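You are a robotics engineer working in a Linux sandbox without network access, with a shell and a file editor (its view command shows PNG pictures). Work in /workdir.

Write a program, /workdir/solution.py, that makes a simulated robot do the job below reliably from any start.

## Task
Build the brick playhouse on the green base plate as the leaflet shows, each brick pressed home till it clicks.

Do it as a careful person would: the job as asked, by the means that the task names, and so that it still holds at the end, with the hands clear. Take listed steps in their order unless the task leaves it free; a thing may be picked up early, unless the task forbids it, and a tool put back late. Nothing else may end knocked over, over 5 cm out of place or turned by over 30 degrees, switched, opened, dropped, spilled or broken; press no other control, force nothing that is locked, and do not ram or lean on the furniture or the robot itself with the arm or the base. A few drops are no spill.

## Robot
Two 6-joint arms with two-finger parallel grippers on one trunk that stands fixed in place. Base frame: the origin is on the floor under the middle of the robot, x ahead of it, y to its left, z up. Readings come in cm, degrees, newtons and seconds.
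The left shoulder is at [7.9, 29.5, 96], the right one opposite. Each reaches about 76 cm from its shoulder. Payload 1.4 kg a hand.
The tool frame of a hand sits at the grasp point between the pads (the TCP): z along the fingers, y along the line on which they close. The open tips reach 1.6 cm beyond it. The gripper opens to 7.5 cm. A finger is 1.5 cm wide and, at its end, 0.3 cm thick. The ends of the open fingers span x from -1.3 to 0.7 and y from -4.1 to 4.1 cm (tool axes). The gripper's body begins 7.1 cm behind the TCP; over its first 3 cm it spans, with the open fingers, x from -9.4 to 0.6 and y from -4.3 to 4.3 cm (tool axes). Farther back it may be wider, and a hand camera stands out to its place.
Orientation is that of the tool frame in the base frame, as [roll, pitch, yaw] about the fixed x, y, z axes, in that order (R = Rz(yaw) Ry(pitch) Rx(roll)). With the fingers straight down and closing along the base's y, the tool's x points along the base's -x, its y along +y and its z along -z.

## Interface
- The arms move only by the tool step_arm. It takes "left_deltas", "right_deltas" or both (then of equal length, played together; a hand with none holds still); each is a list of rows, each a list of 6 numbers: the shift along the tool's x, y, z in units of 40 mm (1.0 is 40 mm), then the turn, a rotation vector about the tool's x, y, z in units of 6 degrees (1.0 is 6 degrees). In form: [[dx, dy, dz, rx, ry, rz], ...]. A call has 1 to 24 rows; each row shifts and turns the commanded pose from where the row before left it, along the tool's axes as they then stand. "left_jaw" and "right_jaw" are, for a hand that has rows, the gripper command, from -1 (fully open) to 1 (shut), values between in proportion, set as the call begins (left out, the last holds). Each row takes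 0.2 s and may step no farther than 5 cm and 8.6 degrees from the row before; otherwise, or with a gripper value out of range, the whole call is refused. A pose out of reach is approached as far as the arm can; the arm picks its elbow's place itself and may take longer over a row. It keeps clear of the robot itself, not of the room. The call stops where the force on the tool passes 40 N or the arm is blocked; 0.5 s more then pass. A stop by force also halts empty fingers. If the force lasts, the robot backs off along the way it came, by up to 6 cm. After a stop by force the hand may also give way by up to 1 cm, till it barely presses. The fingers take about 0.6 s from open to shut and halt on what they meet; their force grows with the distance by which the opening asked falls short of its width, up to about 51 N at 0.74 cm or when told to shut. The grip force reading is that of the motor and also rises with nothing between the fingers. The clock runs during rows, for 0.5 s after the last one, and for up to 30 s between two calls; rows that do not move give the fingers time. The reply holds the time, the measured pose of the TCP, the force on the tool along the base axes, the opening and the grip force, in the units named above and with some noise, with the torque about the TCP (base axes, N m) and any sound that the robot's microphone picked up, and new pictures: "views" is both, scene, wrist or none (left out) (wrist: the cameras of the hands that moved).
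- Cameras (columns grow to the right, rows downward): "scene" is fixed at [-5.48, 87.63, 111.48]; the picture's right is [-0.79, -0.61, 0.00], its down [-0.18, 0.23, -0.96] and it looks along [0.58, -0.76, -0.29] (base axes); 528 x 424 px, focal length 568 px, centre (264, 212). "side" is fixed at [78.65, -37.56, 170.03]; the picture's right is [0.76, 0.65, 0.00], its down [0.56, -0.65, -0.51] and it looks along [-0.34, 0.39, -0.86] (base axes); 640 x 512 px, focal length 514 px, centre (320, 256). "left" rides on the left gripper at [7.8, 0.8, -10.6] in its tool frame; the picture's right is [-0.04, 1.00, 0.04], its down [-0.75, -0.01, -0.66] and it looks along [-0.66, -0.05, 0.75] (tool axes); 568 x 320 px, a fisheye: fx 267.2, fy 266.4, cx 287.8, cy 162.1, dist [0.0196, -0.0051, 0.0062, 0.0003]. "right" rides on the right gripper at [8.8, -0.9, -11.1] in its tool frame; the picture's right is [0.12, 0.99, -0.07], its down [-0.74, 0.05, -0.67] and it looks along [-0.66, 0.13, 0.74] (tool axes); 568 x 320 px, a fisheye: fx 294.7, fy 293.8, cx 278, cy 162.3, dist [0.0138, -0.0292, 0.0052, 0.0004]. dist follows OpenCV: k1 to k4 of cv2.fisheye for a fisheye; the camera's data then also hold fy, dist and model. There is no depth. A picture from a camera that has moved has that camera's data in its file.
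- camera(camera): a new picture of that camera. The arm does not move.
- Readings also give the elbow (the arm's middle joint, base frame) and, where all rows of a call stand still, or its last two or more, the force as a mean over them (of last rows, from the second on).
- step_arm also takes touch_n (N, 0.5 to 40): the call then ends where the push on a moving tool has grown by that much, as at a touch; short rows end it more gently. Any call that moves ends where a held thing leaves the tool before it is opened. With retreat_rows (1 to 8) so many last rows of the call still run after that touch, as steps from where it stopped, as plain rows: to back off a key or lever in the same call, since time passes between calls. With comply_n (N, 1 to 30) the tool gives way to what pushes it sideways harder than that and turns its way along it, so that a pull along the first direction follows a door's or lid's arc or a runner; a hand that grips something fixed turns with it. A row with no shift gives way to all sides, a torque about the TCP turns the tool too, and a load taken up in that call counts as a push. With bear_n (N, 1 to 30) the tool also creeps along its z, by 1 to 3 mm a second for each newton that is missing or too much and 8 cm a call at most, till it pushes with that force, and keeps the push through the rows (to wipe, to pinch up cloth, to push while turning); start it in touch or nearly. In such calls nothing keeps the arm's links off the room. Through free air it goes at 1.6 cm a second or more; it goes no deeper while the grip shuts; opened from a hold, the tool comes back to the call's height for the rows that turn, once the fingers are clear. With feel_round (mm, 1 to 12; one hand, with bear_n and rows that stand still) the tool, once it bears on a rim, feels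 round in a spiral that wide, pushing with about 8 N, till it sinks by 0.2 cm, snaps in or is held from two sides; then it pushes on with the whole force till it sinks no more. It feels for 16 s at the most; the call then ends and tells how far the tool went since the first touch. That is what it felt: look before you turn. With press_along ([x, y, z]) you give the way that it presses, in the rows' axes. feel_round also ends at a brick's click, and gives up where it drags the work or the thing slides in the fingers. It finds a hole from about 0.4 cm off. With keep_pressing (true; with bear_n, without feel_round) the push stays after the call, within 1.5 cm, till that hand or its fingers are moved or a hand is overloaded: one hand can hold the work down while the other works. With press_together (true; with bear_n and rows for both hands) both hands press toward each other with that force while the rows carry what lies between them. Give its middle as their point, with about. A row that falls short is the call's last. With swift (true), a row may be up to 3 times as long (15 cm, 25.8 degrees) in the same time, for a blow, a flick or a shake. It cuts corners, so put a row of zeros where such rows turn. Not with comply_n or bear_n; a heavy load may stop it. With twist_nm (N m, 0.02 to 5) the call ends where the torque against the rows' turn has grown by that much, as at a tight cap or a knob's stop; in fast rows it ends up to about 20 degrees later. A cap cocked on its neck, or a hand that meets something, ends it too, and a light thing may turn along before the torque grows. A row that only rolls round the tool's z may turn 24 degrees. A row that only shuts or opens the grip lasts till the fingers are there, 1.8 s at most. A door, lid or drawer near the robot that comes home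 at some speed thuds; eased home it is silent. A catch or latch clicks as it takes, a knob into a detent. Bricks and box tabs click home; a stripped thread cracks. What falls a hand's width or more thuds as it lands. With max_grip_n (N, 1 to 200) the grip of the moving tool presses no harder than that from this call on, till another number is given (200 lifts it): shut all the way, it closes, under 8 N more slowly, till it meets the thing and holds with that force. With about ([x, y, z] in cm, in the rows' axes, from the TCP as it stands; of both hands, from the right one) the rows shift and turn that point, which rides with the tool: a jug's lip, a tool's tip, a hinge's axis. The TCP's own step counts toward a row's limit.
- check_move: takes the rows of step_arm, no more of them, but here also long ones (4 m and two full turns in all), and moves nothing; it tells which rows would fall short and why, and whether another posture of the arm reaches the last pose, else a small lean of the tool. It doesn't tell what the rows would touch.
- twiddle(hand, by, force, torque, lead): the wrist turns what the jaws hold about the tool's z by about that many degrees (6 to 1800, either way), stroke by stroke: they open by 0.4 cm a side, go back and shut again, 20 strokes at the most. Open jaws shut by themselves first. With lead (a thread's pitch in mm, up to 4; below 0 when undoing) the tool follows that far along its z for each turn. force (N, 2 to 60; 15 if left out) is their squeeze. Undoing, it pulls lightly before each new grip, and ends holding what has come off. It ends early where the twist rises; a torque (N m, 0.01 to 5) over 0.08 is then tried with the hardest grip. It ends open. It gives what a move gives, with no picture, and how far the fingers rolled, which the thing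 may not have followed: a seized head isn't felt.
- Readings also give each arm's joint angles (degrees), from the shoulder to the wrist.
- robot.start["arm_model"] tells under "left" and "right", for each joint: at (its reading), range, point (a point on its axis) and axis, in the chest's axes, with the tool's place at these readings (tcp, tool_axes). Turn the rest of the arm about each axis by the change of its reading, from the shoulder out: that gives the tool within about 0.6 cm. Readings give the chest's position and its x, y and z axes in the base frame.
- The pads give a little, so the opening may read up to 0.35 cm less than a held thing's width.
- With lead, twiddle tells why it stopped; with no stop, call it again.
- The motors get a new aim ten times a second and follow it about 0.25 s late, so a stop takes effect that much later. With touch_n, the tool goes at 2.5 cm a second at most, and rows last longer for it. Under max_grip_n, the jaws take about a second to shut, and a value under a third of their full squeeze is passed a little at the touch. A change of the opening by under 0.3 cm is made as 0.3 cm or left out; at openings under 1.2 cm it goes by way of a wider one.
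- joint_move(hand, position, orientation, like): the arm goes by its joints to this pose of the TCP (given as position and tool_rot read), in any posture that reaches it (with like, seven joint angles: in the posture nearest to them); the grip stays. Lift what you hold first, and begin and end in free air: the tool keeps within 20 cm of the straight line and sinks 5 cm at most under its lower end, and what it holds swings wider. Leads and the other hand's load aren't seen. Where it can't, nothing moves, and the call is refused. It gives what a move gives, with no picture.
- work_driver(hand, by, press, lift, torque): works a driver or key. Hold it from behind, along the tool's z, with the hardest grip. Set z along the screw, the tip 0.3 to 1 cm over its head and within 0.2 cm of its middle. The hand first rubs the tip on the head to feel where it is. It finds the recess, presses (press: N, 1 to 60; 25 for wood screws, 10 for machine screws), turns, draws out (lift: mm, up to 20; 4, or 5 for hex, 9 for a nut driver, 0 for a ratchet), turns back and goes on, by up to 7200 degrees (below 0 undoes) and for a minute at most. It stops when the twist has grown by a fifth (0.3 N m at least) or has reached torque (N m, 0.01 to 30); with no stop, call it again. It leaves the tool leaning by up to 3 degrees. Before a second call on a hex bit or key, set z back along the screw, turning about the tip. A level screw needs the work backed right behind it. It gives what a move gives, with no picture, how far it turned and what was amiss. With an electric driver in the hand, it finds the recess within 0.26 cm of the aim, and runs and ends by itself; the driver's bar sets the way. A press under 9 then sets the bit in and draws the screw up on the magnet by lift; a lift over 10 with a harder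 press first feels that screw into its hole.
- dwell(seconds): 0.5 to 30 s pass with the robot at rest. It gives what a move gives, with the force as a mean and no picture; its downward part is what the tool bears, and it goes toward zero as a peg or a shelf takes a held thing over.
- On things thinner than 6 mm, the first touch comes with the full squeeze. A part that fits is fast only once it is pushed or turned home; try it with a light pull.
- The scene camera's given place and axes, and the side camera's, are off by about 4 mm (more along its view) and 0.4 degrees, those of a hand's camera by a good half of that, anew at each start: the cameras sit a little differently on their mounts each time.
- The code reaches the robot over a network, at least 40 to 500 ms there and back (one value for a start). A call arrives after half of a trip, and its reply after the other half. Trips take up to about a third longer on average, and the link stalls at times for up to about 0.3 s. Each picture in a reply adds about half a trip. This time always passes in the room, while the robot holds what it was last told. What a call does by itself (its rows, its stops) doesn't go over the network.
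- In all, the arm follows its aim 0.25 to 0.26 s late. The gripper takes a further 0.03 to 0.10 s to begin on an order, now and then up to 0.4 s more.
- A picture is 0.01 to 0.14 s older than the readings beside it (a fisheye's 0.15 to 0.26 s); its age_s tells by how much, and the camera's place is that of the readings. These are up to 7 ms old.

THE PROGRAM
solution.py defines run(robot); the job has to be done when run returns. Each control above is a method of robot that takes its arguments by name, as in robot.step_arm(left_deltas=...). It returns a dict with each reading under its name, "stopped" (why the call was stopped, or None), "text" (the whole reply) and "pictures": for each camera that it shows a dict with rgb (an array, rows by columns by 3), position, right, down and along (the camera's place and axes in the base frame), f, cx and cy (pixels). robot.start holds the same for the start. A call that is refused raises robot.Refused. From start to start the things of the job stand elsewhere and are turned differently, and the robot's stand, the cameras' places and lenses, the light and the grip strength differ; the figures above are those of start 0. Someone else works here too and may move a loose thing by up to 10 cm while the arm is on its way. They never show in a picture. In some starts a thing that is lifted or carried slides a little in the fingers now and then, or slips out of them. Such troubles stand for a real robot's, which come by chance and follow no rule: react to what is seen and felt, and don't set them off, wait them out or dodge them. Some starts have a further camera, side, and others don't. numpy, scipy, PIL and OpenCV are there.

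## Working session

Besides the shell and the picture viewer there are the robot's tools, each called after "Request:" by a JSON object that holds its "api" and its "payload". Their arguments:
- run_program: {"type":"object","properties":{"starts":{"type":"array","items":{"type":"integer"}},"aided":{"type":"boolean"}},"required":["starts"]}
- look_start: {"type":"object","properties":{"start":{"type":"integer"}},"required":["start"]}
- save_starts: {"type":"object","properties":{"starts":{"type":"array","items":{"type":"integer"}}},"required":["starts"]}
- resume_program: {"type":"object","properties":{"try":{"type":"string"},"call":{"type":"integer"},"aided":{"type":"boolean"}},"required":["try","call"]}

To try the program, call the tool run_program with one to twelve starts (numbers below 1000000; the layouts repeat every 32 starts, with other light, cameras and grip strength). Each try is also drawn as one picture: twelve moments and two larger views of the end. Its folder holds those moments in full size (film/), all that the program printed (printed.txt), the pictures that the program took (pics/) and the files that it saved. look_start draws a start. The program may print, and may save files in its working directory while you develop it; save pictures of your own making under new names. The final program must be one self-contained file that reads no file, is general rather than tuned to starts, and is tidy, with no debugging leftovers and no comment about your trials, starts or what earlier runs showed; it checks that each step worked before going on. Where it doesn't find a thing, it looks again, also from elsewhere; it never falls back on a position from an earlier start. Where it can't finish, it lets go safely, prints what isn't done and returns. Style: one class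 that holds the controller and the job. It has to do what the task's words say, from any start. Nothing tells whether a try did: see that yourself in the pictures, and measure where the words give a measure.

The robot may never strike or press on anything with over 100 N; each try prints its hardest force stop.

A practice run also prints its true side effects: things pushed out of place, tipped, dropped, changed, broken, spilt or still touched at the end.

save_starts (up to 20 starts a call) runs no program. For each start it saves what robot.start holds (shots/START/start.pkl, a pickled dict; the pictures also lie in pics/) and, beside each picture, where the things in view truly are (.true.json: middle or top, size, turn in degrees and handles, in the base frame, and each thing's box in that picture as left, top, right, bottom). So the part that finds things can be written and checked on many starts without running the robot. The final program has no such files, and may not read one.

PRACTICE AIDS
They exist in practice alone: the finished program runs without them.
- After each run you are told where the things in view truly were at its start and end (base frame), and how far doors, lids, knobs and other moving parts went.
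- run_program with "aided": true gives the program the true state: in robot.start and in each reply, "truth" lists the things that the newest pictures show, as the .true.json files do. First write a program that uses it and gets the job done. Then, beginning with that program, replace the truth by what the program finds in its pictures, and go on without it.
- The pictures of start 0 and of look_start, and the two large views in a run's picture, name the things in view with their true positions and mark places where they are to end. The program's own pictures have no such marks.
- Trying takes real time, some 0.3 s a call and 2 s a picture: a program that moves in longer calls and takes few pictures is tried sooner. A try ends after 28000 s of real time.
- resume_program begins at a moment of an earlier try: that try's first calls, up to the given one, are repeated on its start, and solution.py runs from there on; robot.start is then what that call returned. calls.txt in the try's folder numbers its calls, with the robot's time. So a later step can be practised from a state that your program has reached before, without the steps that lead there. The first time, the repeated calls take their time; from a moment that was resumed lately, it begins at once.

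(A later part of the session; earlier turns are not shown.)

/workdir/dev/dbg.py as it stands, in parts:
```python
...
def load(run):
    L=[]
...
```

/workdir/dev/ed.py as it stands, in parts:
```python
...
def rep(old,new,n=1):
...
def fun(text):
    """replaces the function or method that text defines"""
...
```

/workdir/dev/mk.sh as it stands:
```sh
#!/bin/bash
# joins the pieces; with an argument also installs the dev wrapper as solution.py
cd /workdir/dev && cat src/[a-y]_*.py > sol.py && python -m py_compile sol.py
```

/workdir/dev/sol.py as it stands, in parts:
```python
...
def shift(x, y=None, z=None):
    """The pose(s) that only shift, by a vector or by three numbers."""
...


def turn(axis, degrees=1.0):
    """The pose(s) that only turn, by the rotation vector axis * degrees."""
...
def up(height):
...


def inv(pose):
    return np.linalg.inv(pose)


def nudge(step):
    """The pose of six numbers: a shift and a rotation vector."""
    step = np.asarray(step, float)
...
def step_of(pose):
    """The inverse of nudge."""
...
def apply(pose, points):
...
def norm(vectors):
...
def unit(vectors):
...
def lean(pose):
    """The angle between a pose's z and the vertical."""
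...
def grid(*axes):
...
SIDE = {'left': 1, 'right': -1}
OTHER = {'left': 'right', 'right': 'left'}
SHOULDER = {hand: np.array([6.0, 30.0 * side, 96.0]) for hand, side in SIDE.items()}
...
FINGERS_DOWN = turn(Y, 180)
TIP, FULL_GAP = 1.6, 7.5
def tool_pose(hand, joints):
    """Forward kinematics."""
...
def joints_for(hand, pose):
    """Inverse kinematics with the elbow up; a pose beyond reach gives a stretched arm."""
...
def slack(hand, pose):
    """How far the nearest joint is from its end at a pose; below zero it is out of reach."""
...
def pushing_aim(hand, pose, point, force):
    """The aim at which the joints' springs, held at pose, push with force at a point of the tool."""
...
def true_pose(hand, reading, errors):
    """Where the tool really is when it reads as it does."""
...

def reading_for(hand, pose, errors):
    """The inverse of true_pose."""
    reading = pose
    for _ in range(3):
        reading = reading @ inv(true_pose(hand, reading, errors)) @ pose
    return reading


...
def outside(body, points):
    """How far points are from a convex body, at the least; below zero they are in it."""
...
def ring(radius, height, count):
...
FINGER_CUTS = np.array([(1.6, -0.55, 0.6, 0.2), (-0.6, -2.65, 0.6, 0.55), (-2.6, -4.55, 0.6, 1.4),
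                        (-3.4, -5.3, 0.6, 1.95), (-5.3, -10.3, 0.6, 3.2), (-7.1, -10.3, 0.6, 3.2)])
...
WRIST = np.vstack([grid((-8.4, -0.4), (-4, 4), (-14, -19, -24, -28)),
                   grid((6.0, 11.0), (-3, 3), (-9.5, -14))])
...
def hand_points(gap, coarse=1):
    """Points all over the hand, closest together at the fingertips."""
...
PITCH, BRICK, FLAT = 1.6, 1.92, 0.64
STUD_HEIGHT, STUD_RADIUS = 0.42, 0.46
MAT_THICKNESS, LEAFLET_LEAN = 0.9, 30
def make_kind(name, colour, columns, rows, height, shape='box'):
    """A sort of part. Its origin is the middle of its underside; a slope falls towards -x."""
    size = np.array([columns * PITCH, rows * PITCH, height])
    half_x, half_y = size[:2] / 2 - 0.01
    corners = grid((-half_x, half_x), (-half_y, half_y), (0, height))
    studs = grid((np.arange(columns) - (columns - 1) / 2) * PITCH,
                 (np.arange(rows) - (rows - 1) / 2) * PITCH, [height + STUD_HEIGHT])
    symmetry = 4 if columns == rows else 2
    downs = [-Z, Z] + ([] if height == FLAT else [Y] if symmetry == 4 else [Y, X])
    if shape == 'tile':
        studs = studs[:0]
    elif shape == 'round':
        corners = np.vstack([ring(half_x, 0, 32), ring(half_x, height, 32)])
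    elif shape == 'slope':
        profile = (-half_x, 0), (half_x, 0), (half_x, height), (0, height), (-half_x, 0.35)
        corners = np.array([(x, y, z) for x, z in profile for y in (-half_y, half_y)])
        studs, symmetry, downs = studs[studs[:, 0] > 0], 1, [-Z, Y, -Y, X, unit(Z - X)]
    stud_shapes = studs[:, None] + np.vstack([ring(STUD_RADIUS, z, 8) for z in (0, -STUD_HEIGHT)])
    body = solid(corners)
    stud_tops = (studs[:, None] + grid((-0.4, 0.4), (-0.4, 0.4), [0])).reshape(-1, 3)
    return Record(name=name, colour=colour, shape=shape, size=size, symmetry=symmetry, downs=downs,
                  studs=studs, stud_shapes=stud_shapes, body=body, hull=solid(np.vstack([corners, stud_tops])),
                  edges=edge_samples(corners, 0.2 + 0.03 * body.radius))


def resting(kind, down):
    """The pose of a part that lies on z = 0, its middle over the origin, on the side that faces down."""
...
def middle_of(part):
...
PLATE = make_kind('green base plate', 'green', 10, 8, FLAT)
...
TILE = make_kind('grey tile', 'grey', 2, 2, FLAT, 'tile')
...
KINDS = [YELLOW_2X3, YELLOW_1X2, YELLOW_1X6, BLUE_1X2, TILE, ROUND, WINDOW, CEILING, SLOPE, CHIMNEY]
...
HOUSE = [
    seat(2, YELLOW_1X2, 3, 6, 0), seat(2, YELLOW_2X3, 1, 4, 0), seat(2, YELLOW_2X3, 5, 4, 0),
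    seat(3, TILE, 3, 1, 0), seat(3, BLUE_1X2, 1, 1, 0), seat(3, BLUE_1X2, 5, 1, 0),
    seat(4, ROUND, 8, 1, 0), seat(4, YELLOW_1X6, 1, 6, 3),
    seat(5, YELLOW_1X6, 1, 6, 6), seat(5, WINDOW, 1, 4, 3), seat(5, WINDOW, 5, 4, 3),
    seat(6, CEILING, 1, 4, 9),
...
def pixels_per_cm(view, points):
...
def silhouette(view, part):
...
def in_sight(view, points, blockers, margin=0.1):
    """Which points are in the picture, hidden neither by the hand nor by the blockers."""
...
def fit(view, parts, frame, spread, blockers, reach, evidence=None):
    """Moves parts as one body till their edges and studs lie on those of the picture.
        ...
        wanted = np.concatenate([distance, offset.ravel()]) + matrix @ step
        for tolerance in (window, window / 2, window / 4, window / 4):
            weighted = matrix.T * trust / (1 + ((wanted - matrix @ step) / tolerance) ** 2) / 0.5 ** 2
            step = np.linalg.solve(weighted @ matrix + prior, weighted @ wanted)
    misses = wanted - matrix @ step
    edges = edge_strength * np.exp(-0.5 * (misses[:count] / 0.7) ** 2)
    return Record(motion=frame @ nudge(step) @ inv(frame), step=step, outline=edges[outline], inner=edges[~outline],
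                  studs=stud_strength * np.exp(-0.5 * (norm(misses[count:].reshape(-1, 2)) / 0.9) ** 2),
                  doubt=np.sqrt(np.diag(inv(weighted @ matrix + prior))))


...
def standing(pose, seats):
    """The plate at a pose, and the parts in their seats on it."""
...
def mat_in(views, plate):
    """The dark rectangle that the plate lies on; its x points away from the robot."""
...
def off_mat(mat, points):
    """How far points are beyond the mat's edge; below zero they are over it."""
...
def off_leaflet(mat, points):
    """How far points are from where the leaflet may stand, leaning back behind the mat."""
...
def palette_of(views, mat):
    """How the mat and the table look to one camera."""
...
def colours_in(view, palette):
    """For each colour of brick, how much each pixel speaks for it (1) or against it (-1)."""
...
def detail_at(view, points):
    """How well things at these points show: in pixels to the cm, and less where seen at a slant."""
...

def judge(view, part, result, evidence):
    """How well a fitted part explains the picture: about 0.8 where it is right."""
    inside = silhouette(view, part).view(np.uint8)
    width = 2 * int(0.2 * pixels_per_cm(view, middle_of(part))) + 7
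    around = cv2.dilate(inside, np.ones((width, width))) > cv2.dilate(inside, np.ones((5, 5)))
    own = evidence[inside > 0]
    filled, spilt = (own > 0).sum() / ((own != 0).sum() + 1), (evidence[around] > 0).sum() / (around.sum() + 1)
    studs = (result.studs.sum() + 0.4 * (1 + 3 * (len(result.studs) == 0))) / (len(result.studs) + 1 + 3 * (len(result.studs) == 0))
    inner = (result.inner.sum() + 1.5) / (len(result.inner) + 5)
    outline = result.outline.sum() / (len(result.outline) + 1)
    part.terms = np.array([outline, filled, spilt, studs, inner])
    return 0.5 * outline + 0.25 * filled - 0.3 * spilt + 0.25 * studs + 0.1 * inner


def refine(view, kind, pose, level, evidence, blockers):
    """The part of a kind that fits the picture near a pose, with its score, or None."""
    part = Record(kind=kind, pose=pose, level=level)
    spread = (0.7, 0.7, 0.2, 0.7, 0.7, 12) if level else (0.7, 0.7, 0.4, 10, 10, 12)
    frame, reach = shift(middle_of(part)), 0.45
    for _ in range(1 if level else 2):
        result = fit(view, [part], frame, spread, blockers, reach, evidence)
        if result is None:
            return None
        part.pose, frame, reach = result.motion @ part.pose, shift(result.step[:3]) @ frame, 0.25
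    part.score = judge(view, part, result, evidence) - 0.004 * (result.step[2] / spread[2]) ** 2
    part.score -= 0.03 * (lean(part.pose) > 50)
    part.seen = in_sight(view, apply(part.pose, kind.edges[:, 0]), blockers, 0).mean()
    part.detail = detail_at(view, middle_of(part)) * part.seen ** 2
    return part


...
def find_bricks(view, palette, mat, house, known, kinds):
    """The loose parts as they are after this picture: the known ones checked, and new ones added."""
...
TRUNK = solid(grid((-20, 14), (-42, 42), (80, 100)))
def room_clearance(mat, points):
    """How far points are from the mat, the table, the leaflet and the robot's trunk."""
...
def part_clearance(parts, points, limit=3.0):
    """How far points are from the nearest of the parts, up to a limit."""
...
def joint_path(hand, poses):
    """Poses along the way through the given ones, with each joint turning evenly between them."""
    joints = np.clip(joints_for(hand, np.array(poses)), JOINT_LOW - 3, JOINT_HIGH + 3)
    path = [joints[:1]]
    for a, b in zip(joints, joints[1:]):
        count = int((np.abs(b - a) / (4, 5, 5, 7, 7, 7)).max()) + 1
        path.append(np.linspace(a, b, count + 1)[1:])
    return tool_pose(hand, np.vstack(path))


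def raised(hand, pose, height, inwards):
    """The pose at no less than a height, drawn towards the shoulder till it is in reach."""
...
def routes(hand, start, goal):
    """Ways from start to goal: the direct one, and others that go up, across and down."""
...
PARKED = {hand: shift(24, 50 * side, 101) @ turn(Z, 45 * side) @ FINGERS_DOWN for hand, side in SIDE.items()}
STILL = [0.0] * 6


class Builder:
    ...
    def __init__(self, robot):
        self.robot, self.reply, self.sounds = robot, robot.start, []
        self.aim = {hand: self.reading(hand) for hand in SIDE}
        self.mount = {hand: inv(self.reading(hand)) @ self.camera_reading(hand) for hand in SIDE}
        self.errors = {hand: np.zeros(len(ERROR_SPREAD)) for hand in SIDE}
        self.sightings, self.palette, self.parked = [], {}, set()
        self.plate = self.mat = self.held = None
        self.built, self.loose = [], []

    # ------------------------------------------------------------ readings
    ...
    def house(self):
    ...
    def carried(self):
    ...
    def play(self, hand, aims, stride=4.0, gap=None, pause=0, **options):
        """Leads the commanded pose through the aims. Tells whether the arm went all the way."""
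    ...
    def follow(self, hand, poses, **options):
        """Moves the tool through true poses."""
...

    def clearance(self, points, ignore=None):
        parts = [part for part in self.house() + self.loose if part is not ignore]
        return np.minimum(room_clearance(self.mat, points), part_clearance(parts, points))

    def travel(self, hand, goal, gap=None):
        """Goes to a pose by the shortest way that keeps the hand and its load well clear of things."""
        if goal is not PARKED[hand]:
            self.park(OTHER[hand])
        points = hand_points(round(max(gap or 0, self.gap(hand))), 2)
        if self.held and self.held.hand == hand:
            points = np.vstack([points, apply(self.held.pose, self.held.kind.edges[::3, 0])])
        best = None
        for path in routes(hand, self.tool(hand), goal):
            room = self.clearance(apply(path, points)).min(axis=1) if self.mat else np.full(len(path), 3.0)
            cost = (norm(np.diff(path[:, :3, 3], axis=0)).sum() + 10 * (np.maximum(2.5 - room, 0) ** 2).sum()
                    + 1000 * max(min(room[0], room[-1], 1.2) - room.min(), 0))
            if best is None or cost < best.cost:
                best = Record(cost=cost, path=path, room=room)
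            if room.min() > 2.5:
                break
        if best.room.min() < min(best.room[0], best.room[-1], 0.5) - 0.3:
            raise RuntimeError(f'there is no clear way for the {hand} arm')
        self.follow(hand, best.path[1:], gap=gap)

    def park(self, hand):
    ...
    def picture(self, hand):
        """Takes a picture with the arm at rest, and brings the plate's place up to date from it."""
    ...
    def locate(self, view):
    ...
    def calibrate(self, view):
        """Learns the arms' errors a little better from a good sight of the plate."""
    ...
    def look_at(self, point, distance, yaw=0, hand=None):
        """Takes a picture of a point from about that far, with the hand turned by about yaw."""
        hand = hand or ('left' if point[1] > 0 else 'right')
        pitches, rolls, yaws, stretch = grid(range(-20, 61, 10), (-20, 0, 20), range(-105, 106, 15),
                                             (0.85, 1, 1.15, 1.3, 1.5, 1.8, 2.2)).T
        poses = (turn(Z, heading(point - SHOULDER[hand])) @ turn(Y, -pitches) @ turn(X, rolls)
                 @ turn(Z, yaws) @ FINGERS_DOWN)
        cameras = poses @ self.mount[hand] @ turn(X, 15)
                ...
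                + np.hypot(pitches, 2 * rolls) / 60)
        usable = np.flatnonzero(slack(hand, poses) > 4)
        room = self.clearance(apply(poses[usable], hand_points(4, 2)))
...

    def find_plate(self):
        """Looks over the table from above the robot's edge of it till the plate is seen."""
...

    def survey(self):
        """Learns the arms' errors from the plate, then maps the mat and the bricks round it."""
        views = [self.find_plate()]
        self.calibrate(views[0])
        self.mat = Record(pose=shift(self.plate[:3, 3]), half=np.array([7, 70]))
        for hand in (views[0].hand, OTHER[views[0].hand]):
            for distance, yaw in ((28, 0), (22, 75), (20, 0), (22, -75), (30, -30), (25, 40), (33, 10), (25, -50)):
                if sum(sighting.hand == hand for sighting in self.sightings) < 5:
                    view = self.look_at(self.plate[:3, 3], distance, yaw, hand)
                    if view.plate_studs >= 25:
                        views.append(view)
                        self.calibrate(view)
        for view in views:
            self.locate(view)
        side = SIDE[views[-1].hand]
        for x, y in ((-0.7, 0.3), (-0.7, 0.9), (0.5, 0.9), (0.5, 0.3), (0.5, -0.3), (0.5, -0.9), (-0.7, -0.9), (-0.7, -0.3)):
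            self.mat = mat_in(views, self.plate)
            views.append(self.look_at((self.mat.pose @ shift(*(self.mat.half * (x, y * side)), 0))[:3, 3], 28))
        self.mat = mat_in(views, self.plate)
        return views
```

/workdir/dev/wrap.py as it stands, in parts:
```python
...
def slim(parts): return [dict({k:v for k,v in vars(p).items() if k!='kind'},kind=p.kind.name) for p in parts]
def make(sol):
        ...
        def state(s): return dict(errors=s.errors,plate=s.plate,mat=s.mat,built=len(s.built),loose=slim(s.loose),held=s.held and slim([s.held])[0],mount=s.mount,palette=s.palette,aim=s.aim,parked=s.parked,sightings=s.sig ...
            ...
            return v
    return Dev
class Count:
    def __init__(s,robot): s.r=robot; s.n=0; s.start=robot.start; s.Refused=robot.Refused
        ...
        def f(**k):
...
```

View /workdir/v/a.png

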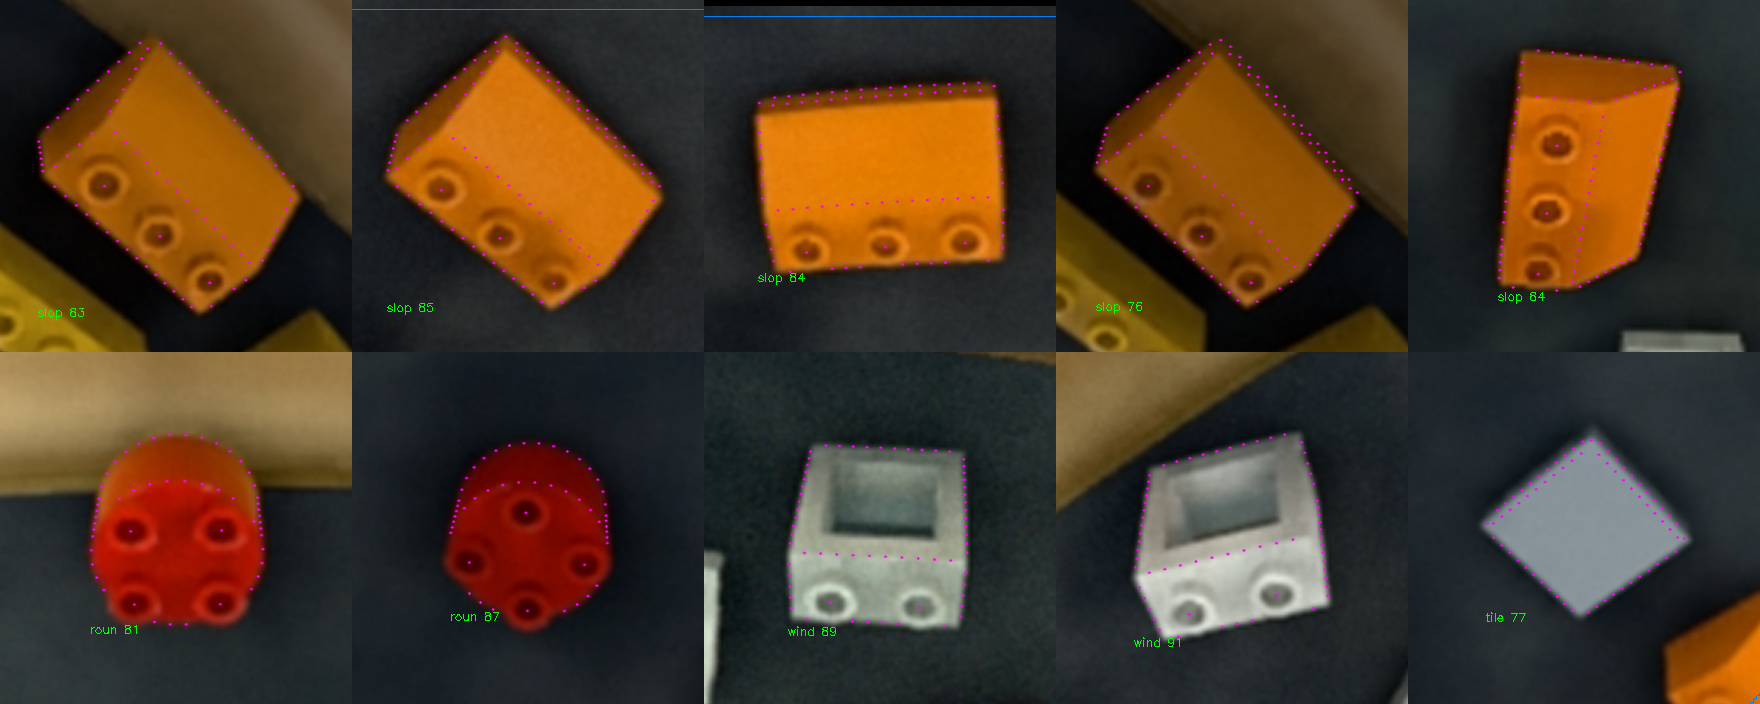

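```bash
cd /workdir/dev && python - <<'E'
from ed import *
rep('(-half_x, 0.35)','(-half_x, FLAT)')
fun('''
def judge(view, part, result, evidence):
    """How well a fitted part explains the picture: about 0.8 where it is right."""
    inside = silhouette(view, part).view(np.uint8)
    width = 2 * int(0.2 * pixels_per_cm(view, middle_of(part))) + 7
    around = cv2.dilate(inside, np.ones((width, width))) > cv2.dilate(inside, np.ones((5, 5)))
    own = evidence[inside > 0]
    filled, spilt = (own > 0).sum() / ((own != 0).sum() + 1), (evidence[around] > 0).sum() / (around.sum() + 1)
    studs = (result.studs.sum() + 0.3) / (len(result.studs) + 0.5)
    share = 0.4 if len(part.kind.studs) else 1
    edges = (result.outline.sum() + share * result.inner.sum()) / (len(result.outline) + share * len(result.inner) + 1)
    part.terms = np.array([edges, filled, spilt, studs])
    return 0.6 * edges + 0.22 * filled - 0.3 * spilt + 0.25 * studs
''')
fun('''
def refine(view, kind, pose, level, evidence, blockers):
    """The loose part of a kind that fits the picture near a pose, or None."""
    spread = (0.7, 0.7, 0.25, 0.8, 0.8, 12) if level else (0.7, 0.7, 0.4, 10, 10, 12)
    part = fitted(view, kind, pose, np.eye(4), spread, evidence, blockers, 1 if level else 2)
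    if part:
        part.level, part.score = level, part.score - 0.04 * (lean(part.pose) > 50)
        part.seen = in_sight(view, apply(part.pose, kind.edges[:, 0]), blockers, 0).mean()
        part.detail = detail_at(view, middle_of(part)) * part.seen ** 2
    return part
''')
rep('def refine(','''def fitted(view, kind, pose, axes, spread, evidence, blockers, rounds=2):
    """A part fitted from a pose that is in doubt by spread along and about the axes, with its score."""
    starts, found = [(pose, evidence, 0.45)], []
    if not len(kind.studs):
        # The sides of a tile may look like the mat, which makes its top pass for the whole of it.
        to_eye = unit(view.pose[:3, 3] - pose[:3, 3])
        starts += [(shift(step * to_eye * (1, 1, 0)) @ pose, None, 0.2) for step in (0, 0.3, 0.6)]
    for start, cue, reach in starts:
        part, moved = Record(kind=kind, pose=start), np.zeros(6)
        for window in (reach, 0.2)[:rounds]:
            result = fit(view, [part], shift(middle_of(part) - axes[:3, 3]) @ axes, spread, blockers, window, cue)
            if result is None:
                break
            part.pose, moved = result.motion @ part.pose, moved + result.step
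        else:
            part.score = judge(view, part, result, evidence) - 0.004 * norm(moved[2:5] / spread[2:5]) ** 2
            found.append(part)
    return max(found, key=lambda part: part.score, default=None)


def refine(''')
rep('''def reading_for(hand, pose, errors):
    """The inverse of true_pose."""
    reading = pose
    for _ in range(3):''','''def reading_for(hand, pose, errors, rounds=3):
    """The inverse of true_pose."""
    reading = pose
    for _ in range(rounds):''')
fun('''
def inv(pose):
    result = shift(-np.einsum('...ij,...i->...j', pose[..., :3, :3], pose[..., :3, 3]))
    result[..., :3, :3] = np.swapaxes(pose[..., :3, :3], -1, -2)
    return result
''')
rep('''** 2),
                  doubt=np.sqrt(np.diag(inv(weighted @ matrix + prior))))''','** 2))')
rep("reading = reading @ inv(true_pose(hand, reading, errors)) @ pose","reading = reading @ np.linalg.solve(true_pose(hand, reading, errors), pose)")
E
cat > src/g_grips.py <<'E'


# ---------------------------------------------------------------- grips

NEVER, REGRIP = 1000.0, 3.0                      # what plans cost, on the scale of hand_costs
FINGER_RIM = np.array([(x, 0, z) for z, *ends, _ in FINGER_CUTS[[0, 3]] for x in ends])
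HAND_CORNERS = np.vstack([FINGER_RIM, grid((-10.3, 0.6), (-5.5, 5.5), [-5.3]), WRIST[-8:]])


def tool_axes(closing, pointing):
    pose = np.eye(4)
    pose[:3, :3] = np.transpose([np.cross(closing, pointing), closing, pointing])
    return pose


def grips_of(kind):
    """The ways to hold a part: tool poses in its frame, the widths held, and what speaks against each."""
    found = []
    for closing in (X, Y, Z):
        on_studs = closing[2] == 1
        width = kind.size @ closing + on_studs * STUD_HEIGHT
        if width > 6 or on_studs and kind.size[2] == FLAT or kind.shape == 'slope' and closing[0]:
            continue
        middle = kind.studs[len(kind.studs) // 2] * (1, 1, 0.5) if on_studs else kind.body.middle
        for angle, flip in itertools.product(np.arange(0, 360, 11.25), (1, -1)):
            pointing = turn(closing, angle)[:3, :3] @ np.roll(closing, 1)
            pose = tool_axes(flip * closing, pointing) @ up(-TIP)
            deep = np.abs(pointing).argmax()
            down = np.eye(3)[deep] * np.sign(pointing[deep])
            aside = np.cross(down, closing)
            spare = 0.13 if on_studs or kind.size[deep] < 1 else 0.3 * kind.size[deep]
            depth = min(kind.size[deep] / 2 - spare - (apply(pose, FINGER_RIM[:2]) @ down).max(), 0.7)
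            depth *= np.abs(pointing[deep]) > 0.72
            depth -= (middle - kind.body.middle) @ down
            end = np.abs(aside) @ kind.size / 2 - 0.9
            variants = [(0, 0, 0)] + [(0, -0.45, 1.5)] * bool(0.4 < spare < 1)
            variants += [(side * end, 0, 1.5) for side in (1, -1) if end > 0.5]
            found += [(shift(middle + along * aside + (depth + deeper) * down) @ pose, width, cost + 2 * on_studs)
                      for along, deeper, cost in variants]
    poses, widths, costs = map(np.array, zip(*found))
    return Record(poses=poses, widths=widths, costs=costs)


GRIPS = {kind.name: grips_of(kind) for kind in KINDS}


def fit_to_press(kind, grips):
    """Which grips hold a part near its middle, from above, with the fingertips short of its underside."""
    rim = apply(grips, FINGER_RIM)
    return ((rim[..., 2].min(axis=-1) > -0.03) & (norm(rim[..., :2, :2].mean(axis=-2)) < 0.55 + 0.1 * kind.body.radius)
            & (grips[..., 2, 2] < -np.cos(np.radians(36))))


def hand_costs(hand, errors, mat, poses):
    """What speaks against each tool pose: a slant, a joint near its end, the leaflet close by."""
    slant = 180 - lean(poses)
    costs = np.full(slant.shape, NEVER)
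    usable = (slant < 58) & (norm(poses[..., :3, 3] - 24 * poses[..., :3, 2] - SHOULDER[hand]) < 60)
    if usable.any():
        spare = slack(hand, reading_for(hand, poses[usable], errors, 1))
        points = apply(poses[usable], HAND_CORNERS)
        room = np.minimum(off_leaflet(mat, points), outside(TRUNK, points)).min(axis=1)
        costs[usable] = ((slant[usable] / 28) ** 2 + np.maximum(1 - spare / 18, 0) ** 2 + np.exp(-room)
                         + NEVER * ((spare < 0) | (room < 0.3)))
    return np.minimum(costs, NEVER)


def ground_under(mat, part):
    """The mat, moved up or down so that the part, as it was seen, rests on it or on the table."""
    lowest = apply(part.pose, part.kind.hull.corners)[:, 2].min() - mat.pose[2, 3]
    on_table = off_mat(mat, middle_of(part)) > (-1 if askew(part) else 0.5)
    return Record(pose=up(min(lowest + on_table * MAT_THICKNESS, 1)) @ mat.pose, half=mat.half)


def askew(part):
    return np.abs(part.pose[2, :3]).max() < np.cos(np.radians(5))


def elbow_room(ground, parts, poses, widths):
    """How far the hand, a little open, keeps from the parts at each pose; below zero if it meets anything."""
    room = np.empty(len(poses))
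    for width in set(widths):
        points = apply(poses[widths == width], hand_points(round(width + 0.6, 1)))
        above = room_clearance(ground, points)
        above = np.minimum(above[:, :16].min(axis=1) * 10 + 1, above[:, 16:].min(axis=1) * 3)
        room[widths == width] = np.minimum(part_clearance(parts, points).min(axis=1), above)
    return room


def tightness(room):
    return np.where(room < 0, NEVER, 4 * np.exp(-np.abs(room) / 0.35))


def way_out(pose):
    """The way up that slides the fingers along what lies between them."""
    return unit(Z - pose[2, 1] * pose[:3, 1])


def plate_grips():
    """Tool poses, in the plate's frame, that pinch a line of four of its studs."""
    poses = []
    for closing, pitch, stud in itertools.product((X, Y, -X, -Y), range(-30, 31, 10), PLATE.studs):
        middle = stud - STUD_HEIGHT * Z + np.abs(closing) * PITCH / 2
        if abs(middle @ closing) < 0.1:
            pose = tool_axes(closing, -Z) @ turn(Y, pitch) @ up(-TIP)
            lowest = apply(pose, FINGER_RIM)[:, 2].min()
            poses.append(shift(middle - lowest * Z) @ pose @ shift(pitch / 100, 0, 0) @ up(-abs(pitch) / 300))
    return np.array(poses)
E
python - <<'E'
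from ed import *
fun('''
    def survey(self):
        """Learns the arms' errors from the plate, then maps the mat and the bricks on and round it."""
        views = [self.find_plate()]
        self.calibrate(views[0])
        self.mat = Record(pose=shift(self.plate[:3, 3]), half=np.array([7, 70]))
        for hand in (views[0].hand, OTHER[views[0].hand]):
            for distance, yaw in ((28, 0), (22, 75), (20, 0), (22, -75), (30, -30), (25, 40), (33, 10), (25, -50)):
                if sum(sighting.hand == hand for sighting in self.sightings) < 5:
                    view = self.look_at(self.plate[:3, 3], distance, yaw, hand)
                    if view.plate_studs >= 25:
                        views.append(view)
                        self.calibrate(view)
        for view in views:
            self.locate(view)
        side = SIDE[views[-1].hand]
        for x, y in ((-0.8, 0.35), (-0.8, 0.9), (0.4, 0.85), (-0.8, -0.35), (-0.8, -0.9), (0.4, -0.85)):
            self.mat = mat_in(views, self.plate)
            views.append(self.look_at((self.mat.pose @ shift(*(self.mat.half * (x, y * side)), 0))[:3, 3], 27))
        self.mat = mat_in(views, self.plate)
        (depth, width), step = self.mat.half, 2.0
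        self.area = apply(self.mat.pose, grid(np.arange(-depth - 5, depth, step), np.arange(-width - 12, width + 12, step), [1]))
        self.searched = np.zeros(len(self.area))
        self.palette = {hand: palette_of([view for view in views if view.hand == hand], self.mat) for hand in SIDE}
        for view in views[::-1]:
            self.scan(view)
        for _ in range(10):
            if all(len(self.sure(kind)) >= self.needed().count(kind.name) for kind in KINDS):
                break
            self.look_further(KINDS)

    def needed(self):
        return [place.kind.name for place in HOUSE[len(self.built):]]

    def sure(self, kind):
        return [part for part in self.loose if part.kind is kind and part.score > SURE]

    def scan(self, view):
        """Brings the list of loose bricks up to date from a picture."""
        kinds = [kind for kind in KINDS if kind.name in self.needed()]
        self.loose = find_bricks(view, self.palette[view.hand], self.mat, self.house() + self.carried(), self.loose, kinds)
        self.searched += np.minimum(detail_at(view, self.area) / 11, 1) ** 5 * in_sight(view, self.area, self.house()[1:])

    def look_further(self, kinds):
        """Takes one more look: at a doubtful brick like those kinds, or else where least has been seen."""
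        colours = {kind.colour for kind in kinds}
        for part in sorted(self.loose, key=lambda part: -part.score):
            point = middle_of(part)
            looks = sum(norm(point - other) < 3 for other in self.doubts)
            if part.score <= SURE and part.kind.colour in colours and looks < 2:
                self.doubts.append(point)
                return self.scan(self.look_at(point, 20, (0, 60)[looks]))
        closeness = np.exp(-0.5 * (norm(self.area - self.area[:, None]) / 4) ** 2)
        least = (closeness @ np.sqrt(self.searched) / closeness.sum(axis=1)).argmin()
        self.searched += 0.3 * closeness[least]
        return self.scan(self.look_at(self.area[least], 24, next(self.yaws)))

    def miss(self, point):
        """Notes that a brick is no longer at a point, so that the search begins again round it."""
        self.searched = np.minimum(self.searched + 0.5, (norm(self.area - point) / 22) ** 3)
        self.doubts = []

    def find(self, kind):
        """The loose bricks of a kind, after searching for one if need be."""
        for looks in range(30):
            likely = [part for part in self.loose if part.kind is kind and part.score > max(SURE - 0.04 * looks, 0.55)]
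            if likely:
                return likely
            self.look_further([kind])
        raise LookupError(f'no {kind.name} is to be found')
''')
rep("        self.built, self.loose = [], []\n","""        self.built, self.loose, self.doubts = [], [], []
        self.area = self.searched = None
        self.yaws = itertools.cycle((0, 50, -50, 20, 85, -85, -20))
        self.longer, self.keep_free = {}, []
""")
rep("STILL = [0.0] * 6\n","STILL = [0.0] * 6\nSURE = 0.72                                      # the score above which a brick is taken as found\n")
rep("usable = np.flatnonzero(slack(hand, poses) > 4)","usable = np.flatnonzero(slack(hand, reading_for(hand, poses, self.errors[hand], 1)) > 2)")
# paths are planned on readings, so that the joints' ends are kept
rep("for path in routes(hand, self.tool(hand), goal):\n            room = self.clearance(apply(path, points)).min(axis=1) if self.mat else np.full(len(path), 3.0)",
"for path in routes(hand, self.reading(hand), reading_for(hand, goal, self.errors[hand])):\n            room = np.full(len(path), 3.0)\n            if self.mat:\n                room = self.clearance(apply(true_pose(hand, path, self.errors[hand]), points)).min(axis=1)")
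rep("        self.follow(hand, best.path[1:], gap=gap)","        self.follow(hand, true_pose(hand, best.path[1:], self.errors[hand]), gap=gap)")
rep("        path.append(np.linspace(a, b, count + 1)[1:])","        path.append(np.linspace(a, b, count + 1)[1:] if norm(b - a) > 0.01 else joints[:0])")
rep("    return tool_pose(hand, np.vstack(path))","    return tool_pose(hand, np.vstack(path + [joints[-1:]]))")
rep('''    def clearance(self, points, ignore=None):
        parts = [part for part in self.house() + self.loose if part is not ignore]
        return np.minimum(room_clearance(self.mat, points), part_clearance(parts, points))
''','''    def settle(self, hand, goal, aside=0.06, upward=0.15):
        """Corrects the aim, against the joints' friction and sag, till the tool is at the goal."""
        wanted = reading_for(hand, goal, self.errors[hand])
        for _ in range(7):
            miss = (wanted - self.reading(hand))[:3] @ (0, 0, TIP, 1)
            if norm(miss[:2]) < aside and abs(miss[2]) < upward:
                break
            joints = joints_for(hand, np.array([self.aim[hand], wanted, self.reading(hand)]))
            aim = tool_pose(hand, joints[0] + 0.85 * (joints[1] - joints[2]))
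            if norm((aim - wanted)[:3, 3]) > 2 or not self.play(hand, [aim], stride=0.3):
                break

    def push(self, hand, pose, point, force, **options):
        """Has the tool, held at about that true pose, push with a force at a point of its own."""
        reading = reading_for(hand, pose, self.errors[hand])
        return self.play(hand, [pushing_aim(hand, reading, point, f) for f in np.atleast_2d(force)], **options)

    def clearance(self, points):
        return np.minimum(room_clearance(self.mat, points), part_clearance(self.house() + self.loose, points))
''')
E
cat > src/m_plan.py <<'E'

    # ------------------------------------------------------------ planning

    def costs(self, hand, poses):
        return hand_costs(hand, self.errors[hand], self.mat, poses)

    def seat_costs(self, hand, place, plate, grips, widths):
        """For each grip, the cost of pressing the part home with it, and the way round that goes with that."""
        turns = turn(Z, np.arange(0, 360, 360 / place.kind.symmetry))
        poses = (plate @ place.pose @ turns)[:, None] @ grips
        costs = (self.costs(hand, poses) + self.costs(hand, up(3) @ poses)) + NEVER * ~fit_to_press(place.kind, grips)
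        usable = costs < NEVER
        beside = [p for p in self.built if p.pose[2, 3] + p.kind.size[2] > place.pose[2, 3] + 0.1]
        room = elbow_room(self.mat, standing(plate, beside)[1:] + self.loose, poses[usable],
                          np.broadcast_to(widths, usable.shape)[usable])
        costs[usable] += tightness(room)
        return costs.min(axis=0), turns[costs.argmin(axis=0)]

    def free_spots(self, kind, leaving):
        """A few clear places on the mat: some handy for either arm, some for both."""
        depth, width = self.mat.half - 1 - 0.8 * kind.body.radius
        spots = apply(self.mat.pose, grid(np.arange(-depth, depth, 1.5), np.arange(-width, width, 1.5), [0]))
        parts = [part for part in self.house() + self.loose + self.keep_free if part is not leaving]
        room = part_clearance(parts, spots + 0.5 * Z, 10) - kind.body.radius
        left, right = (np.abs(norm((spots - SHOULDER[hand])[:, :2]) - 36) for hand in SIDE)
        chosen = []
        for away in (left, right, np.maximum(left, right)) * 3:
            cost = (away / 12) ** 2 + 6 * np.exp(-room / 1.2) + NEVER * (room < 0.4)
            cost += 3 * sum(norm(spots - spot) < 4 for spot in chosen)
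            if cost.min() < NEVER:
                chosen.append(spots[cost.argmin()])
        if not chosen:
            raise RuntimeError('there is no free place on the mat')
        return np.array(chosen)

    def outlook(self, place, plate, part=None):
        """What is still to be paid on the way to a seat: from each grip, and from each place to put the part by."""
        kind, grips = place.kind, GRIPS[place.kind.name]
        upright = lean((part or self.carried()[0]).pose) < 45
        downs = [-Z] if upright else [-Z] + [side * down for down in (X, Y) for side in (1, -1)
                                             if kind.shape != 'slope' or side * down[0] >= 0]
        rests = np.array([resting(kind, down) for down in downs])
        off_ground = apply(rests[:, None] @ grips.poses, HAND_CORNERS)[..., 2].min(axis=-1) > 0.05
        spots = shift(self.free_spots(kind, part))[:, None] @ turn(Z, np.arange(0, 360, 20))
        stops = spots.reshape(-1, 1, 4, 4) @ rests
        at_stop, direct = {}, {}
        for hand in SIDE:
            costs = np.full(stops.shape[:2] + grips.costs.shape, NEVER)
            rest, grip = np.nonzero(off_ground)
            costs[:, rest, grip] = self.costs(hand, stops[:, rest] @ grips.poses[grip])
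            at_stop[hand] = costs.reshape(-1, len(grips.costs))
            direct[hand] = self.seat_costs(hand, place, plate, grips.poses, grips.widths)[0]
        onward = direct
        for _ in range(4):
            from_stop = REGRIP + np.min([at_stop[hand] + grips.costs + onward[hand] for hand in SIDE], axis=(0, 2))
            by_stop = {hand: (at_stop[hand] + from_stop[:, None]).min(axis=0) for hand in SIDE}
            onward = {hand: np.minimum(direct[hand], by_stop[hand]) for hand in SIDE}
        return Record(onward=onward, by_stop=by_stop, stops=stops.reshape(-1, 4, 4), from_stop=from_stop)

    def best_grip(self, part, onward, last=None):
        """The best way to pick a part up, given what each grip costs from there on; last is kept if nearly as good."""
        grips, options = GRIPS[part.kind.name], []
        others = [other for other in self.house() + self.loose if other is not part]
        poses = part.pose @ grips.poses
        for hand in SIDE:
            costs = np.maximum(self.costs(hand, poses), self.costs(hand, up(3) @ poses)) + grips.costs + onward[hand]
            room, usable = np.zeros(len(costs)), costs < NEVER
            room[usable] = elbow_room(ground_under(self.mat, part), others, poses[usable], grips.widths[usable])
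            costs += tightness(room)
            if last and last.hand == hand:
                costs[last.index] -= 1
            index = costs.argmin()
            options.append(Record(hand=hand, index=index, cost=costs[index], width=grips.widths[index], room=room[index],
                                  pose=poses[index] @ up(-self.longer.get(hand, 0))))
        return min(options, key=lambda option: option.cost)
E
cat > src/n_hands.py <<'E'

    # ------------------------------------------------------------ picking up and putting down

    def see_again(self, part, hand):
        """The part as a new picture shows it."""
        view, point = self.picture(hand), middle_of(part)
        part.detail = 0
        self.scan(view)
        near = [other for other in self.loose if other.kind is part.kind and norm(middle_of(other) - point) < 2.5]
        if not near:
            self.miss(point)
            raise RuntimeError(f'the {part.kind.name} is not where it was')
        return min(near, key=lambda other: norm(middle_of(other) - point))

    def pick_up(self, part, onward):
        """Hovers over a part, looks, and takes it once the picture agrees with the plan."""
        grip = None
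        for looks in range(5):
            grip, last = self.best_grip(part, onward, grip), grip
            if grip.cost > NEVER / 2:
                raise RuntimeError(f'there is no way to grip the {part.kind.name}')
            hand, gap = grip.hand, min(grip.width + np.clip(0.3 + grip.room, 0.7, 1.8), FULL_GAP)
            if last and (last.hand, last.index) == (hand, grip.index) and norm((last.pose - grip.pose)[:3, 3]) < 1.5:
                break
            top = apply(part.pose, part.kind.hull.corners)[:, 2].max() - apply(grip.pose, FINGER_RIM)[:, 2].min()
            self.travel(hand, shift(way_out(grip.pose) * (top + 2 + (180 - lean(grip.pose)) / 15)) @ grip.pose, gap)
            part = self.see_again(part, hand)
        else:
            raise RuntimeError(f'the pictures of the {part.kind.name} do not agree')
        above = shift(way_out(grip.pose) * (top + 0.6)) @ grip.pose
        self.follow(hand, [above], stride=1, gap=gap)
        self.settle(hand, above, 0.1, 0.4)
        self.lower(hand, part, grip.pose)
        self.play(hand, [], gap=0, pause=3)
        if abs(self.gap(hand) - grip.width + 0.13) > 0.45:
            self.let_go(hand, gap)
            raise RuntimeError(f'the fingers did not close on the {part.kind.name} as they should')
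        self.loose = [other for other in self.loose if other is not part]
        self.held = Record(hand=hand, kind=part.kind, pose=inv(self.tool(hand)) @ part.pose, width=grip.width)
        self.rise(hand, 3)
        self.check_grip(self.picture(hand))

    def shift_to(self, hand, goal, **options):
        """A short move from where the tool is, which keeps the aim's lead on the reading."""
        joints = joints_for(hand, np.array([self.aim[hand], reading_for(hand, goal, self.errors[hand]), self.reading(hand)]))
        self.follow(hand, [true_pose(hand, tool_pose(hand, joints[0] + joints[1] - joints[2]), self.errors[hand])], **options)

    def lower(self, hand, part, goal):
        """Brings the open fingers down round a part; where height matters, they first feel for the ground."""
        corners = apply(part.pose, part.kind.body.corners)[:, 2]
        spare = apply(goal @ up(self.longer.get(hand, 0)), FINGER_RIM)[:, 2].min() - np.sort(corners)[:4].mean()
        if not askew(part) and (spare < 0.3 or spare < 0.9 and part.level and hand not in self.longer):
            self.push(hand, up(-spare - 0.3) @ goal, TIP * Z, -3.5 * Z, stride=0.8, pause=1)
            early = self.tool(hand)[2, 3] - goal[2, 3] + spare
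            if abs(early) < 0.55:
                goal = up(early) @ goal
                if len(part.kind.studs):
                    self.longer[hand] = self.longer.get(hand, 0) + early
            self.follow(hand, [goal], stride=1)
        else:
            self.shift_to(hand, goal, stride=0.8)
        self.settle(hand, goal, 0.25, 0.08 if spare < 0.3 else 0.2)

    def rise(self, hand, height):
        tool = self.tool(hand)
        goal = reading_for(hand, shift(height * way_out(tool)) @ tool, self.errors[hand])
        self.follow(hand, [true_pose(hand, raised(hand, goal, 0, 0), self.errors[hand])], stride=1.2)

    def let_go(self, hand, gap):
        self.play(hand, [], gap=gap, pause=2)
        self.held = None
        self.rise(hand, 4.5)

    def check_grip(self, view):
        """Sees how the held part now sits between the fingers."""
        held = self.held
        if self.gap(held.hand) < held.width - 0.9:
            raise RuntimeError(f'the {held.kind.name} has slipped out')
        evidence = colours_in(view, self.palette[held.hand])[held.kind.colour] * view.open

        def fit_from(pose, spread):
            part = fitted(view, held.kind, view.tool @ pose, view.tool, spread, evidence, [])
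            return part or Record(score=0, pose=view.tool @ pose)

        loosely = (0.4, 0.2, 0.25, 1.5, 6, 8 if held.kind.shape == 'round' else 1.5)
        best = fit_from(held.pose, loosely)
        if best.score < 0.74:
            for x, z, pitch in grid((-0.7, 0, 0.7), (-0.3, 0.4), (-18, 0, 18)):
                part = fit_from(shift(x, 0, z + 1) @ turn(Y, pitch) @ up(-1) @ held.pose, loosely)
                part.score -= 0.03
                best = max(best, part, key=lambda found: found.score)
        if best.score > 0.45:
            held.pose = inv(view.tool) @ best.pose
        held.score = best.score

    def held_grip(self):
        return (inv(self.held.pose) @ up(self.longer.get(self.held.hand, 0)))[None]

    def best_stop(self, outlook):
        """The best place to put the held part down, and what it costs from here on."""
        poses = outlook.stops @ self.held_grip()
        costs = self.costs(self.held.hand, poses) + np.minimum(outlook.from_stop, 100)
        usable = costs < NEVER
        ground = Record(pose=up(-0.4) @ self.mat.pose, half=self.mat.half)
        costs[usable] += tightness(elbow_room(ground, self.house() + self.loose, poses[usable],
                                              np.full(usable.sum(), self.held.width + 1)))
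        return outlook.stops[costs.argmin()], costs.min()

    def put_down(self, pose):
        """Sets the held part on the mat, by touch, and lets go."""
        held, goal = self.held, pose @ inv(self.held.pose)
        self.travel(held.hand, up(2.5) @ goal)
        self.push(held.hand, up(-0.3) @ goal, TIP * Z, -2.5 * Z, stride=0.7, pause=1)
        self.follow(held.hand, [up(0.1) @ self.tool(held.hand)])
        self.loose.append(Record(kind=held.kind, pose=self.carried()[0].pose, level=True, score=0.8, detail=0))
        self.let_go(held.hand, min(held.width + 1.6, FULL_GAP))
E
cat > src/o_build.py <<'E'

    # ------------------------------------------------------------ pressing a brick home

    def sight_seat(self, seat_pose):
        """The tool pose that has the held part in its seat, from one picture of both the part and the house."""
        view = self.picture(self.held.hand)
        self.check_grip(view)
        if not view.plate_studs:
            raise RuntimeError('the base plate is not where it was')
        plate = view.pose @ view.plate
        result = fit(view, standing(plate, self.built), plate, (0.3, 0.3, 0.3, 0.6, 0.6, 1), self.carried() + self.loose, 0.15)
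        return result.motion @ plate @ seat_pose @ inv(self.held.pose) @ inv(view.tool) @ self.tool(view.hand)

    def press_home(self, place, way_round):
        """Brings the held brick over its studs by sight and presses till it clicks."""
        hand, seat_pose = self.held.hand, place.pose @ way_round
        beside = [other for other in self.built if other.pose[2, 3] == place.pose[2, 3] and (
            np.abs(other.pose - place.pose)[:2, 3] < (other.kind.size + place.kind.size)[:2] / 2 + 0.1).all()]
        berth = 0.3 * sum(np.sign((place.pose - other.pose)[0, 3]) for other in beside) * self.plate[:3, 0]
        height = max([other.kind.size[2] for other in beside], default=0) + STUD_HEIGHT + 1.2
        self.travel(hand, shift(berth + height * Z) @ self.plate @ seat_pose @ inv(self.held.pose))
        for attempt in range(4):
            goal = self.sight_seat(seat_pose)
            if beside and attempt == 0:
                self.settle(hand, shift(berth + (height - 0.5) * Z) @ goal, 0.12, 0.5)
                self.shift_to(hand, shift(berth + 1.1 * Z) @ goal, stride=0.6)
            for _ in range(3):
                self.settle(hand, up(0.85) @ goal, 0.05, 0.25)
                goal = self.sight_seat(seat_pose)
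                if norm(((goal - self.tool(hand)) @ self.held.pose)[:2, 3]) < 0.12:
                    break
            self.settle(hand, up(0.75) @ goal, 0.04, 0.25)
            if self.press(hand, goal, self.held.pose[:3, 3], 1.5 + 0.5 * attempt if attempt else 0):
                return
            self.follow(hand, [up(1.6) @ goal], stride=0.6)
        raise RuntimeError(f'the {place.kind.name} does not click')

    def press(self, hand, goal, point, wiggle):
        """Presses down harder and harder till there is a click, then eases off. Tells whether it clicked."""
        self.sounds = []
        self.shift_to(hand, up(0.2) @ goal, stride=0.25)
        rest = true_pose(hand, self.aim[hand], self.errors[hand])
        if wiggle:
            circles = np.tile(ring(wiggle, 0, 7), (3, 1)) * np.sin(np.linspace(0, np.pi, 21))[:, None]
            self.push(hand, rest, point, circles - 2.5 * Z)
        for force in (8, 18, 26, 33):
            if not self.push(hand, rest, point, -force * Z, stride=0.8, pause=1) or 'click' in self.sounds:
                break
        self.follow(hand, [up(-0.2) @ self.tool(hand)], stride=2)
        return self.sounds[-1:] == ['click']

    def add(self, place):
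        """Fetches a brick for a seat, by way of other grips or the other hand if need be, and presses it home."""
        for _ in range(14):
            try:
                if not self.held:
                    parts = self.find(place.kind)
                    outlooks = [self.outlook(place, self.plate, part) for part in parts]
                    best = np.argmin([self.best_grip(p, o.onward).cost for p, o in zip(parts, outlooks)])
                    self.pick_up(parts[best], outlooks[best].onward)
                held = self.held
                cost, way_round = self.seat_costs(held.hand, place, self.plate, self.held_grip(), held.width)
                stop, stop_cost = self.best_stop(self.outlook(place, self.plate))
                if stop_cost + 1 < cost[0]:
                    self.put_down(stop)
                    continue
                self.press_home(place, way_round[0])
                self.built.append(place)
                self.let_go(held.hand, held.width + (0.25 if place.kind is TILE else 0.8))
                return
            except RuntimeError as trouble:
                print(f'step {place.step}: {trouble}; trying again')
                self.recover()
        raise LookupError(f'the {place.kind.name} could not be pressed home')

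    def recover(self):
        held = self.held
        if held and self.gap(held.hand) < held.width - 0.9:
            self.held = None
            self.miss(self.tool(held.hand)[:3, 3])

    def build(self):
        for hand in SIDE:
            self.park(hand)
        self.survey()
        self.set_plate()
        for place in HOUSE:
            self.add(place)
        for hand in SIDE:
            self.park(hand)
E
cat > src/p_site.py <<'E'

    # ------------------------------------------------------------ where to build

    def site_costs(self, sites):
        """What it would cost to build the house with the plate at each of these poses."""
        pitches = turn(Z, [[0], [180]]) @ turn(Y, np.array([-34, -22, -11, 0, 11, 22, 34]))
        grips = pitches.reshape(-1, 4, 4) @ FINGERS_DOWN @ up(-TIP)
        tips = np.array([shift(HOUSE[n].pose[:3, 3] + rise * Z) for n, rise in ((1, 0.5), (4, 2), (6, 2), (2, 0.5), (13, 4), (14, 4), (17, 4))])
        fetching = []
        for hand in SIDE:
            seats = 2 * self.costs(hand, sites[:, None, None] @ tips[:, None] @ grips).min(axis=2)
            away = np.array([norm((middle_of(part) - SHOULDER[hand])[:2]) for part in self.loose])
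            fetching.append(np.minimum(seats, 60)[..., None] + (REGRIP + 1) * np.clip((away - 48) / 10, 0, 1))
        return np.min(fetching, axis=0).mean(axis=1).sum(axis=1)

    def set_plate(self):
        sites = self.plate @ turn(Z, [0, 180])
        costs = self.site_costs(sites)
        print('site', costs)
        self.plate = sites[costs.argmin()]
E
./mk.sh; python - <<'E'
s=open('/workdir/dev/wrap.py').read()
s=s.replace("    return Dev\n",'''        def P(s,*a): print('[%d|%d]'%(s.robot.n,s.pics),*a,flush=True)
        def tr(s,kind,p):
            from dbg import NAMES
            T=[t for t in s.reply.get('truth',[]) if NAMES[t['name']].name==kind.name and np.linalg.norm(np.array(t['centre'])-p)<3]
            return T[0] if T else None
        def pick_up(s,part,onward):
            s.P('pick',part.kind.name,sol.middle_of(part),'lean %d sc %.2f'%(sol.lean(part.pose),part.score)); super().pick_up(part,onward)
        def lower(s,hand,part,goal):
            super().lower(hand,part,goal); s.P('  grip',hand,'sc %.2f slant %d'%(part.score,180-sol.lean(goal)),'miss',(s.tool(hand)-goal)[:3,3],{k:round(float(v),2) for k,v in s.longer.items()})
        def check_grip(s,view):
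            p=s.held.pose; super().check_grip(view); d=sol.step_of(sol.inv(sol.shift(p[:3,3]))@s.held.pose@sol.inv(p)@sol.shift(p[:3,3]))
            s.P('  held sc %.2f'%s.held.score,d,'gap',s.gap(s.held.hand))
        def sight_seat(s,sp):
            g=super().sight_seat(sp); s.P('  seat off',((s.tool(s.held.hand)-g)@s.held.pose)[:3,3]); return g
        def put_down(s,pose): s.P('  put down',pose[:3,3],'lean %d'%sol.lean(pose)); super().put_down(pose)
        def press(s,hand,goal,point,wiggle):
            s.goal=goal; s.P('  press from',(s.tool(hand)-goal)[:3]@np.r_[point,1],'slant %d'%(180-sol.lean(goal)))
            r=super().press(hand,goal,point,wiggle); s.goal=None; s.P('  PRESS',r,wiggle,s.sounds); return r
        goal=None
        def push(s,hand,pose,point,force,**k):
            r=super().push(hand,pose,point,force,**k)
            if s.goal is not None: s.P('     push',np.atleast_2d(force)[-1,2],(s.tool(hand)-s.goal)[:3]@np.r_[point,1],s.reply[hand+'_wrist_force'],s.reply.get('heard',''))
            return r
        def add(s,place):
            s.P('=== seat',len(s.built),place.kind.name,'t',s.reply['time'],'cpu %d'%time.process_time())
            pickle.dump(s.dump(),open('state%d.pkl'%s.robot.n,'wb')); super().add(place)
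        def dump(s): return {k:v for k,v in vars(s).items() if k not in('robot','reply','yaws','loose','built','held','keep_free')}|dict(loose=slim(s.loose),built=len(s.built))
        def restore(s,f):
            d=pickle.load(open(f,'rb')); BY={k.name:k for k in sol.KINDS}; vars(s).update(d)
            s.loose=[sol.Record(**dict(p,kind=BY[p['kind']])) for p in d['loose']]; s.built=sol.HOUSE[:d['built']]; s.robot.n=int(f.split('state')[-1][:-4])
        def survey(s):
            super().survey(); import collections
            c=collections.Counter(p.kind.name for p in s.loose); c.subtract(s.needed())
            s.P('survey',{k:v for k,v in c.items() if v},np.sort([p.score for p in s.loose])[:4],'mat',s.mat.half); pickle.dump(s.state(),open('state.pkl','wb'))
    return Dev
''')
open('/workdir/dev/wrap.py','w').write(s)
E
cat > ../solution.py <<'E'
import sys; sys.path.insert(0,'/workdir/dev')
import sol, wrap
def run(robot):
    wrap.main(sol, robot)
E
cat >> wrap.py <<'E'
def main(sol,robot):
    out=sys.stdout; sys.stdout=open('log.txt','w',buffering=1)
    b=make(sol)(Count(robot))
    try:
        if robot.start['time']>0:
            b.restore(open('/workdir/dev/resume.txt').read().strip())
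            for place in sol.HOUSE[len(b.built):]: b.add(place)
        else: b.build()
    except Exception: traceback.print_exc(file=sys.stdout)
    b.P('END built',len(b.built),'t',b.reply['time'],'cpu %d'%time.process_time())
    sys.stdout=out; print('built',len(b.built))
E
```

```text
(no output)
```

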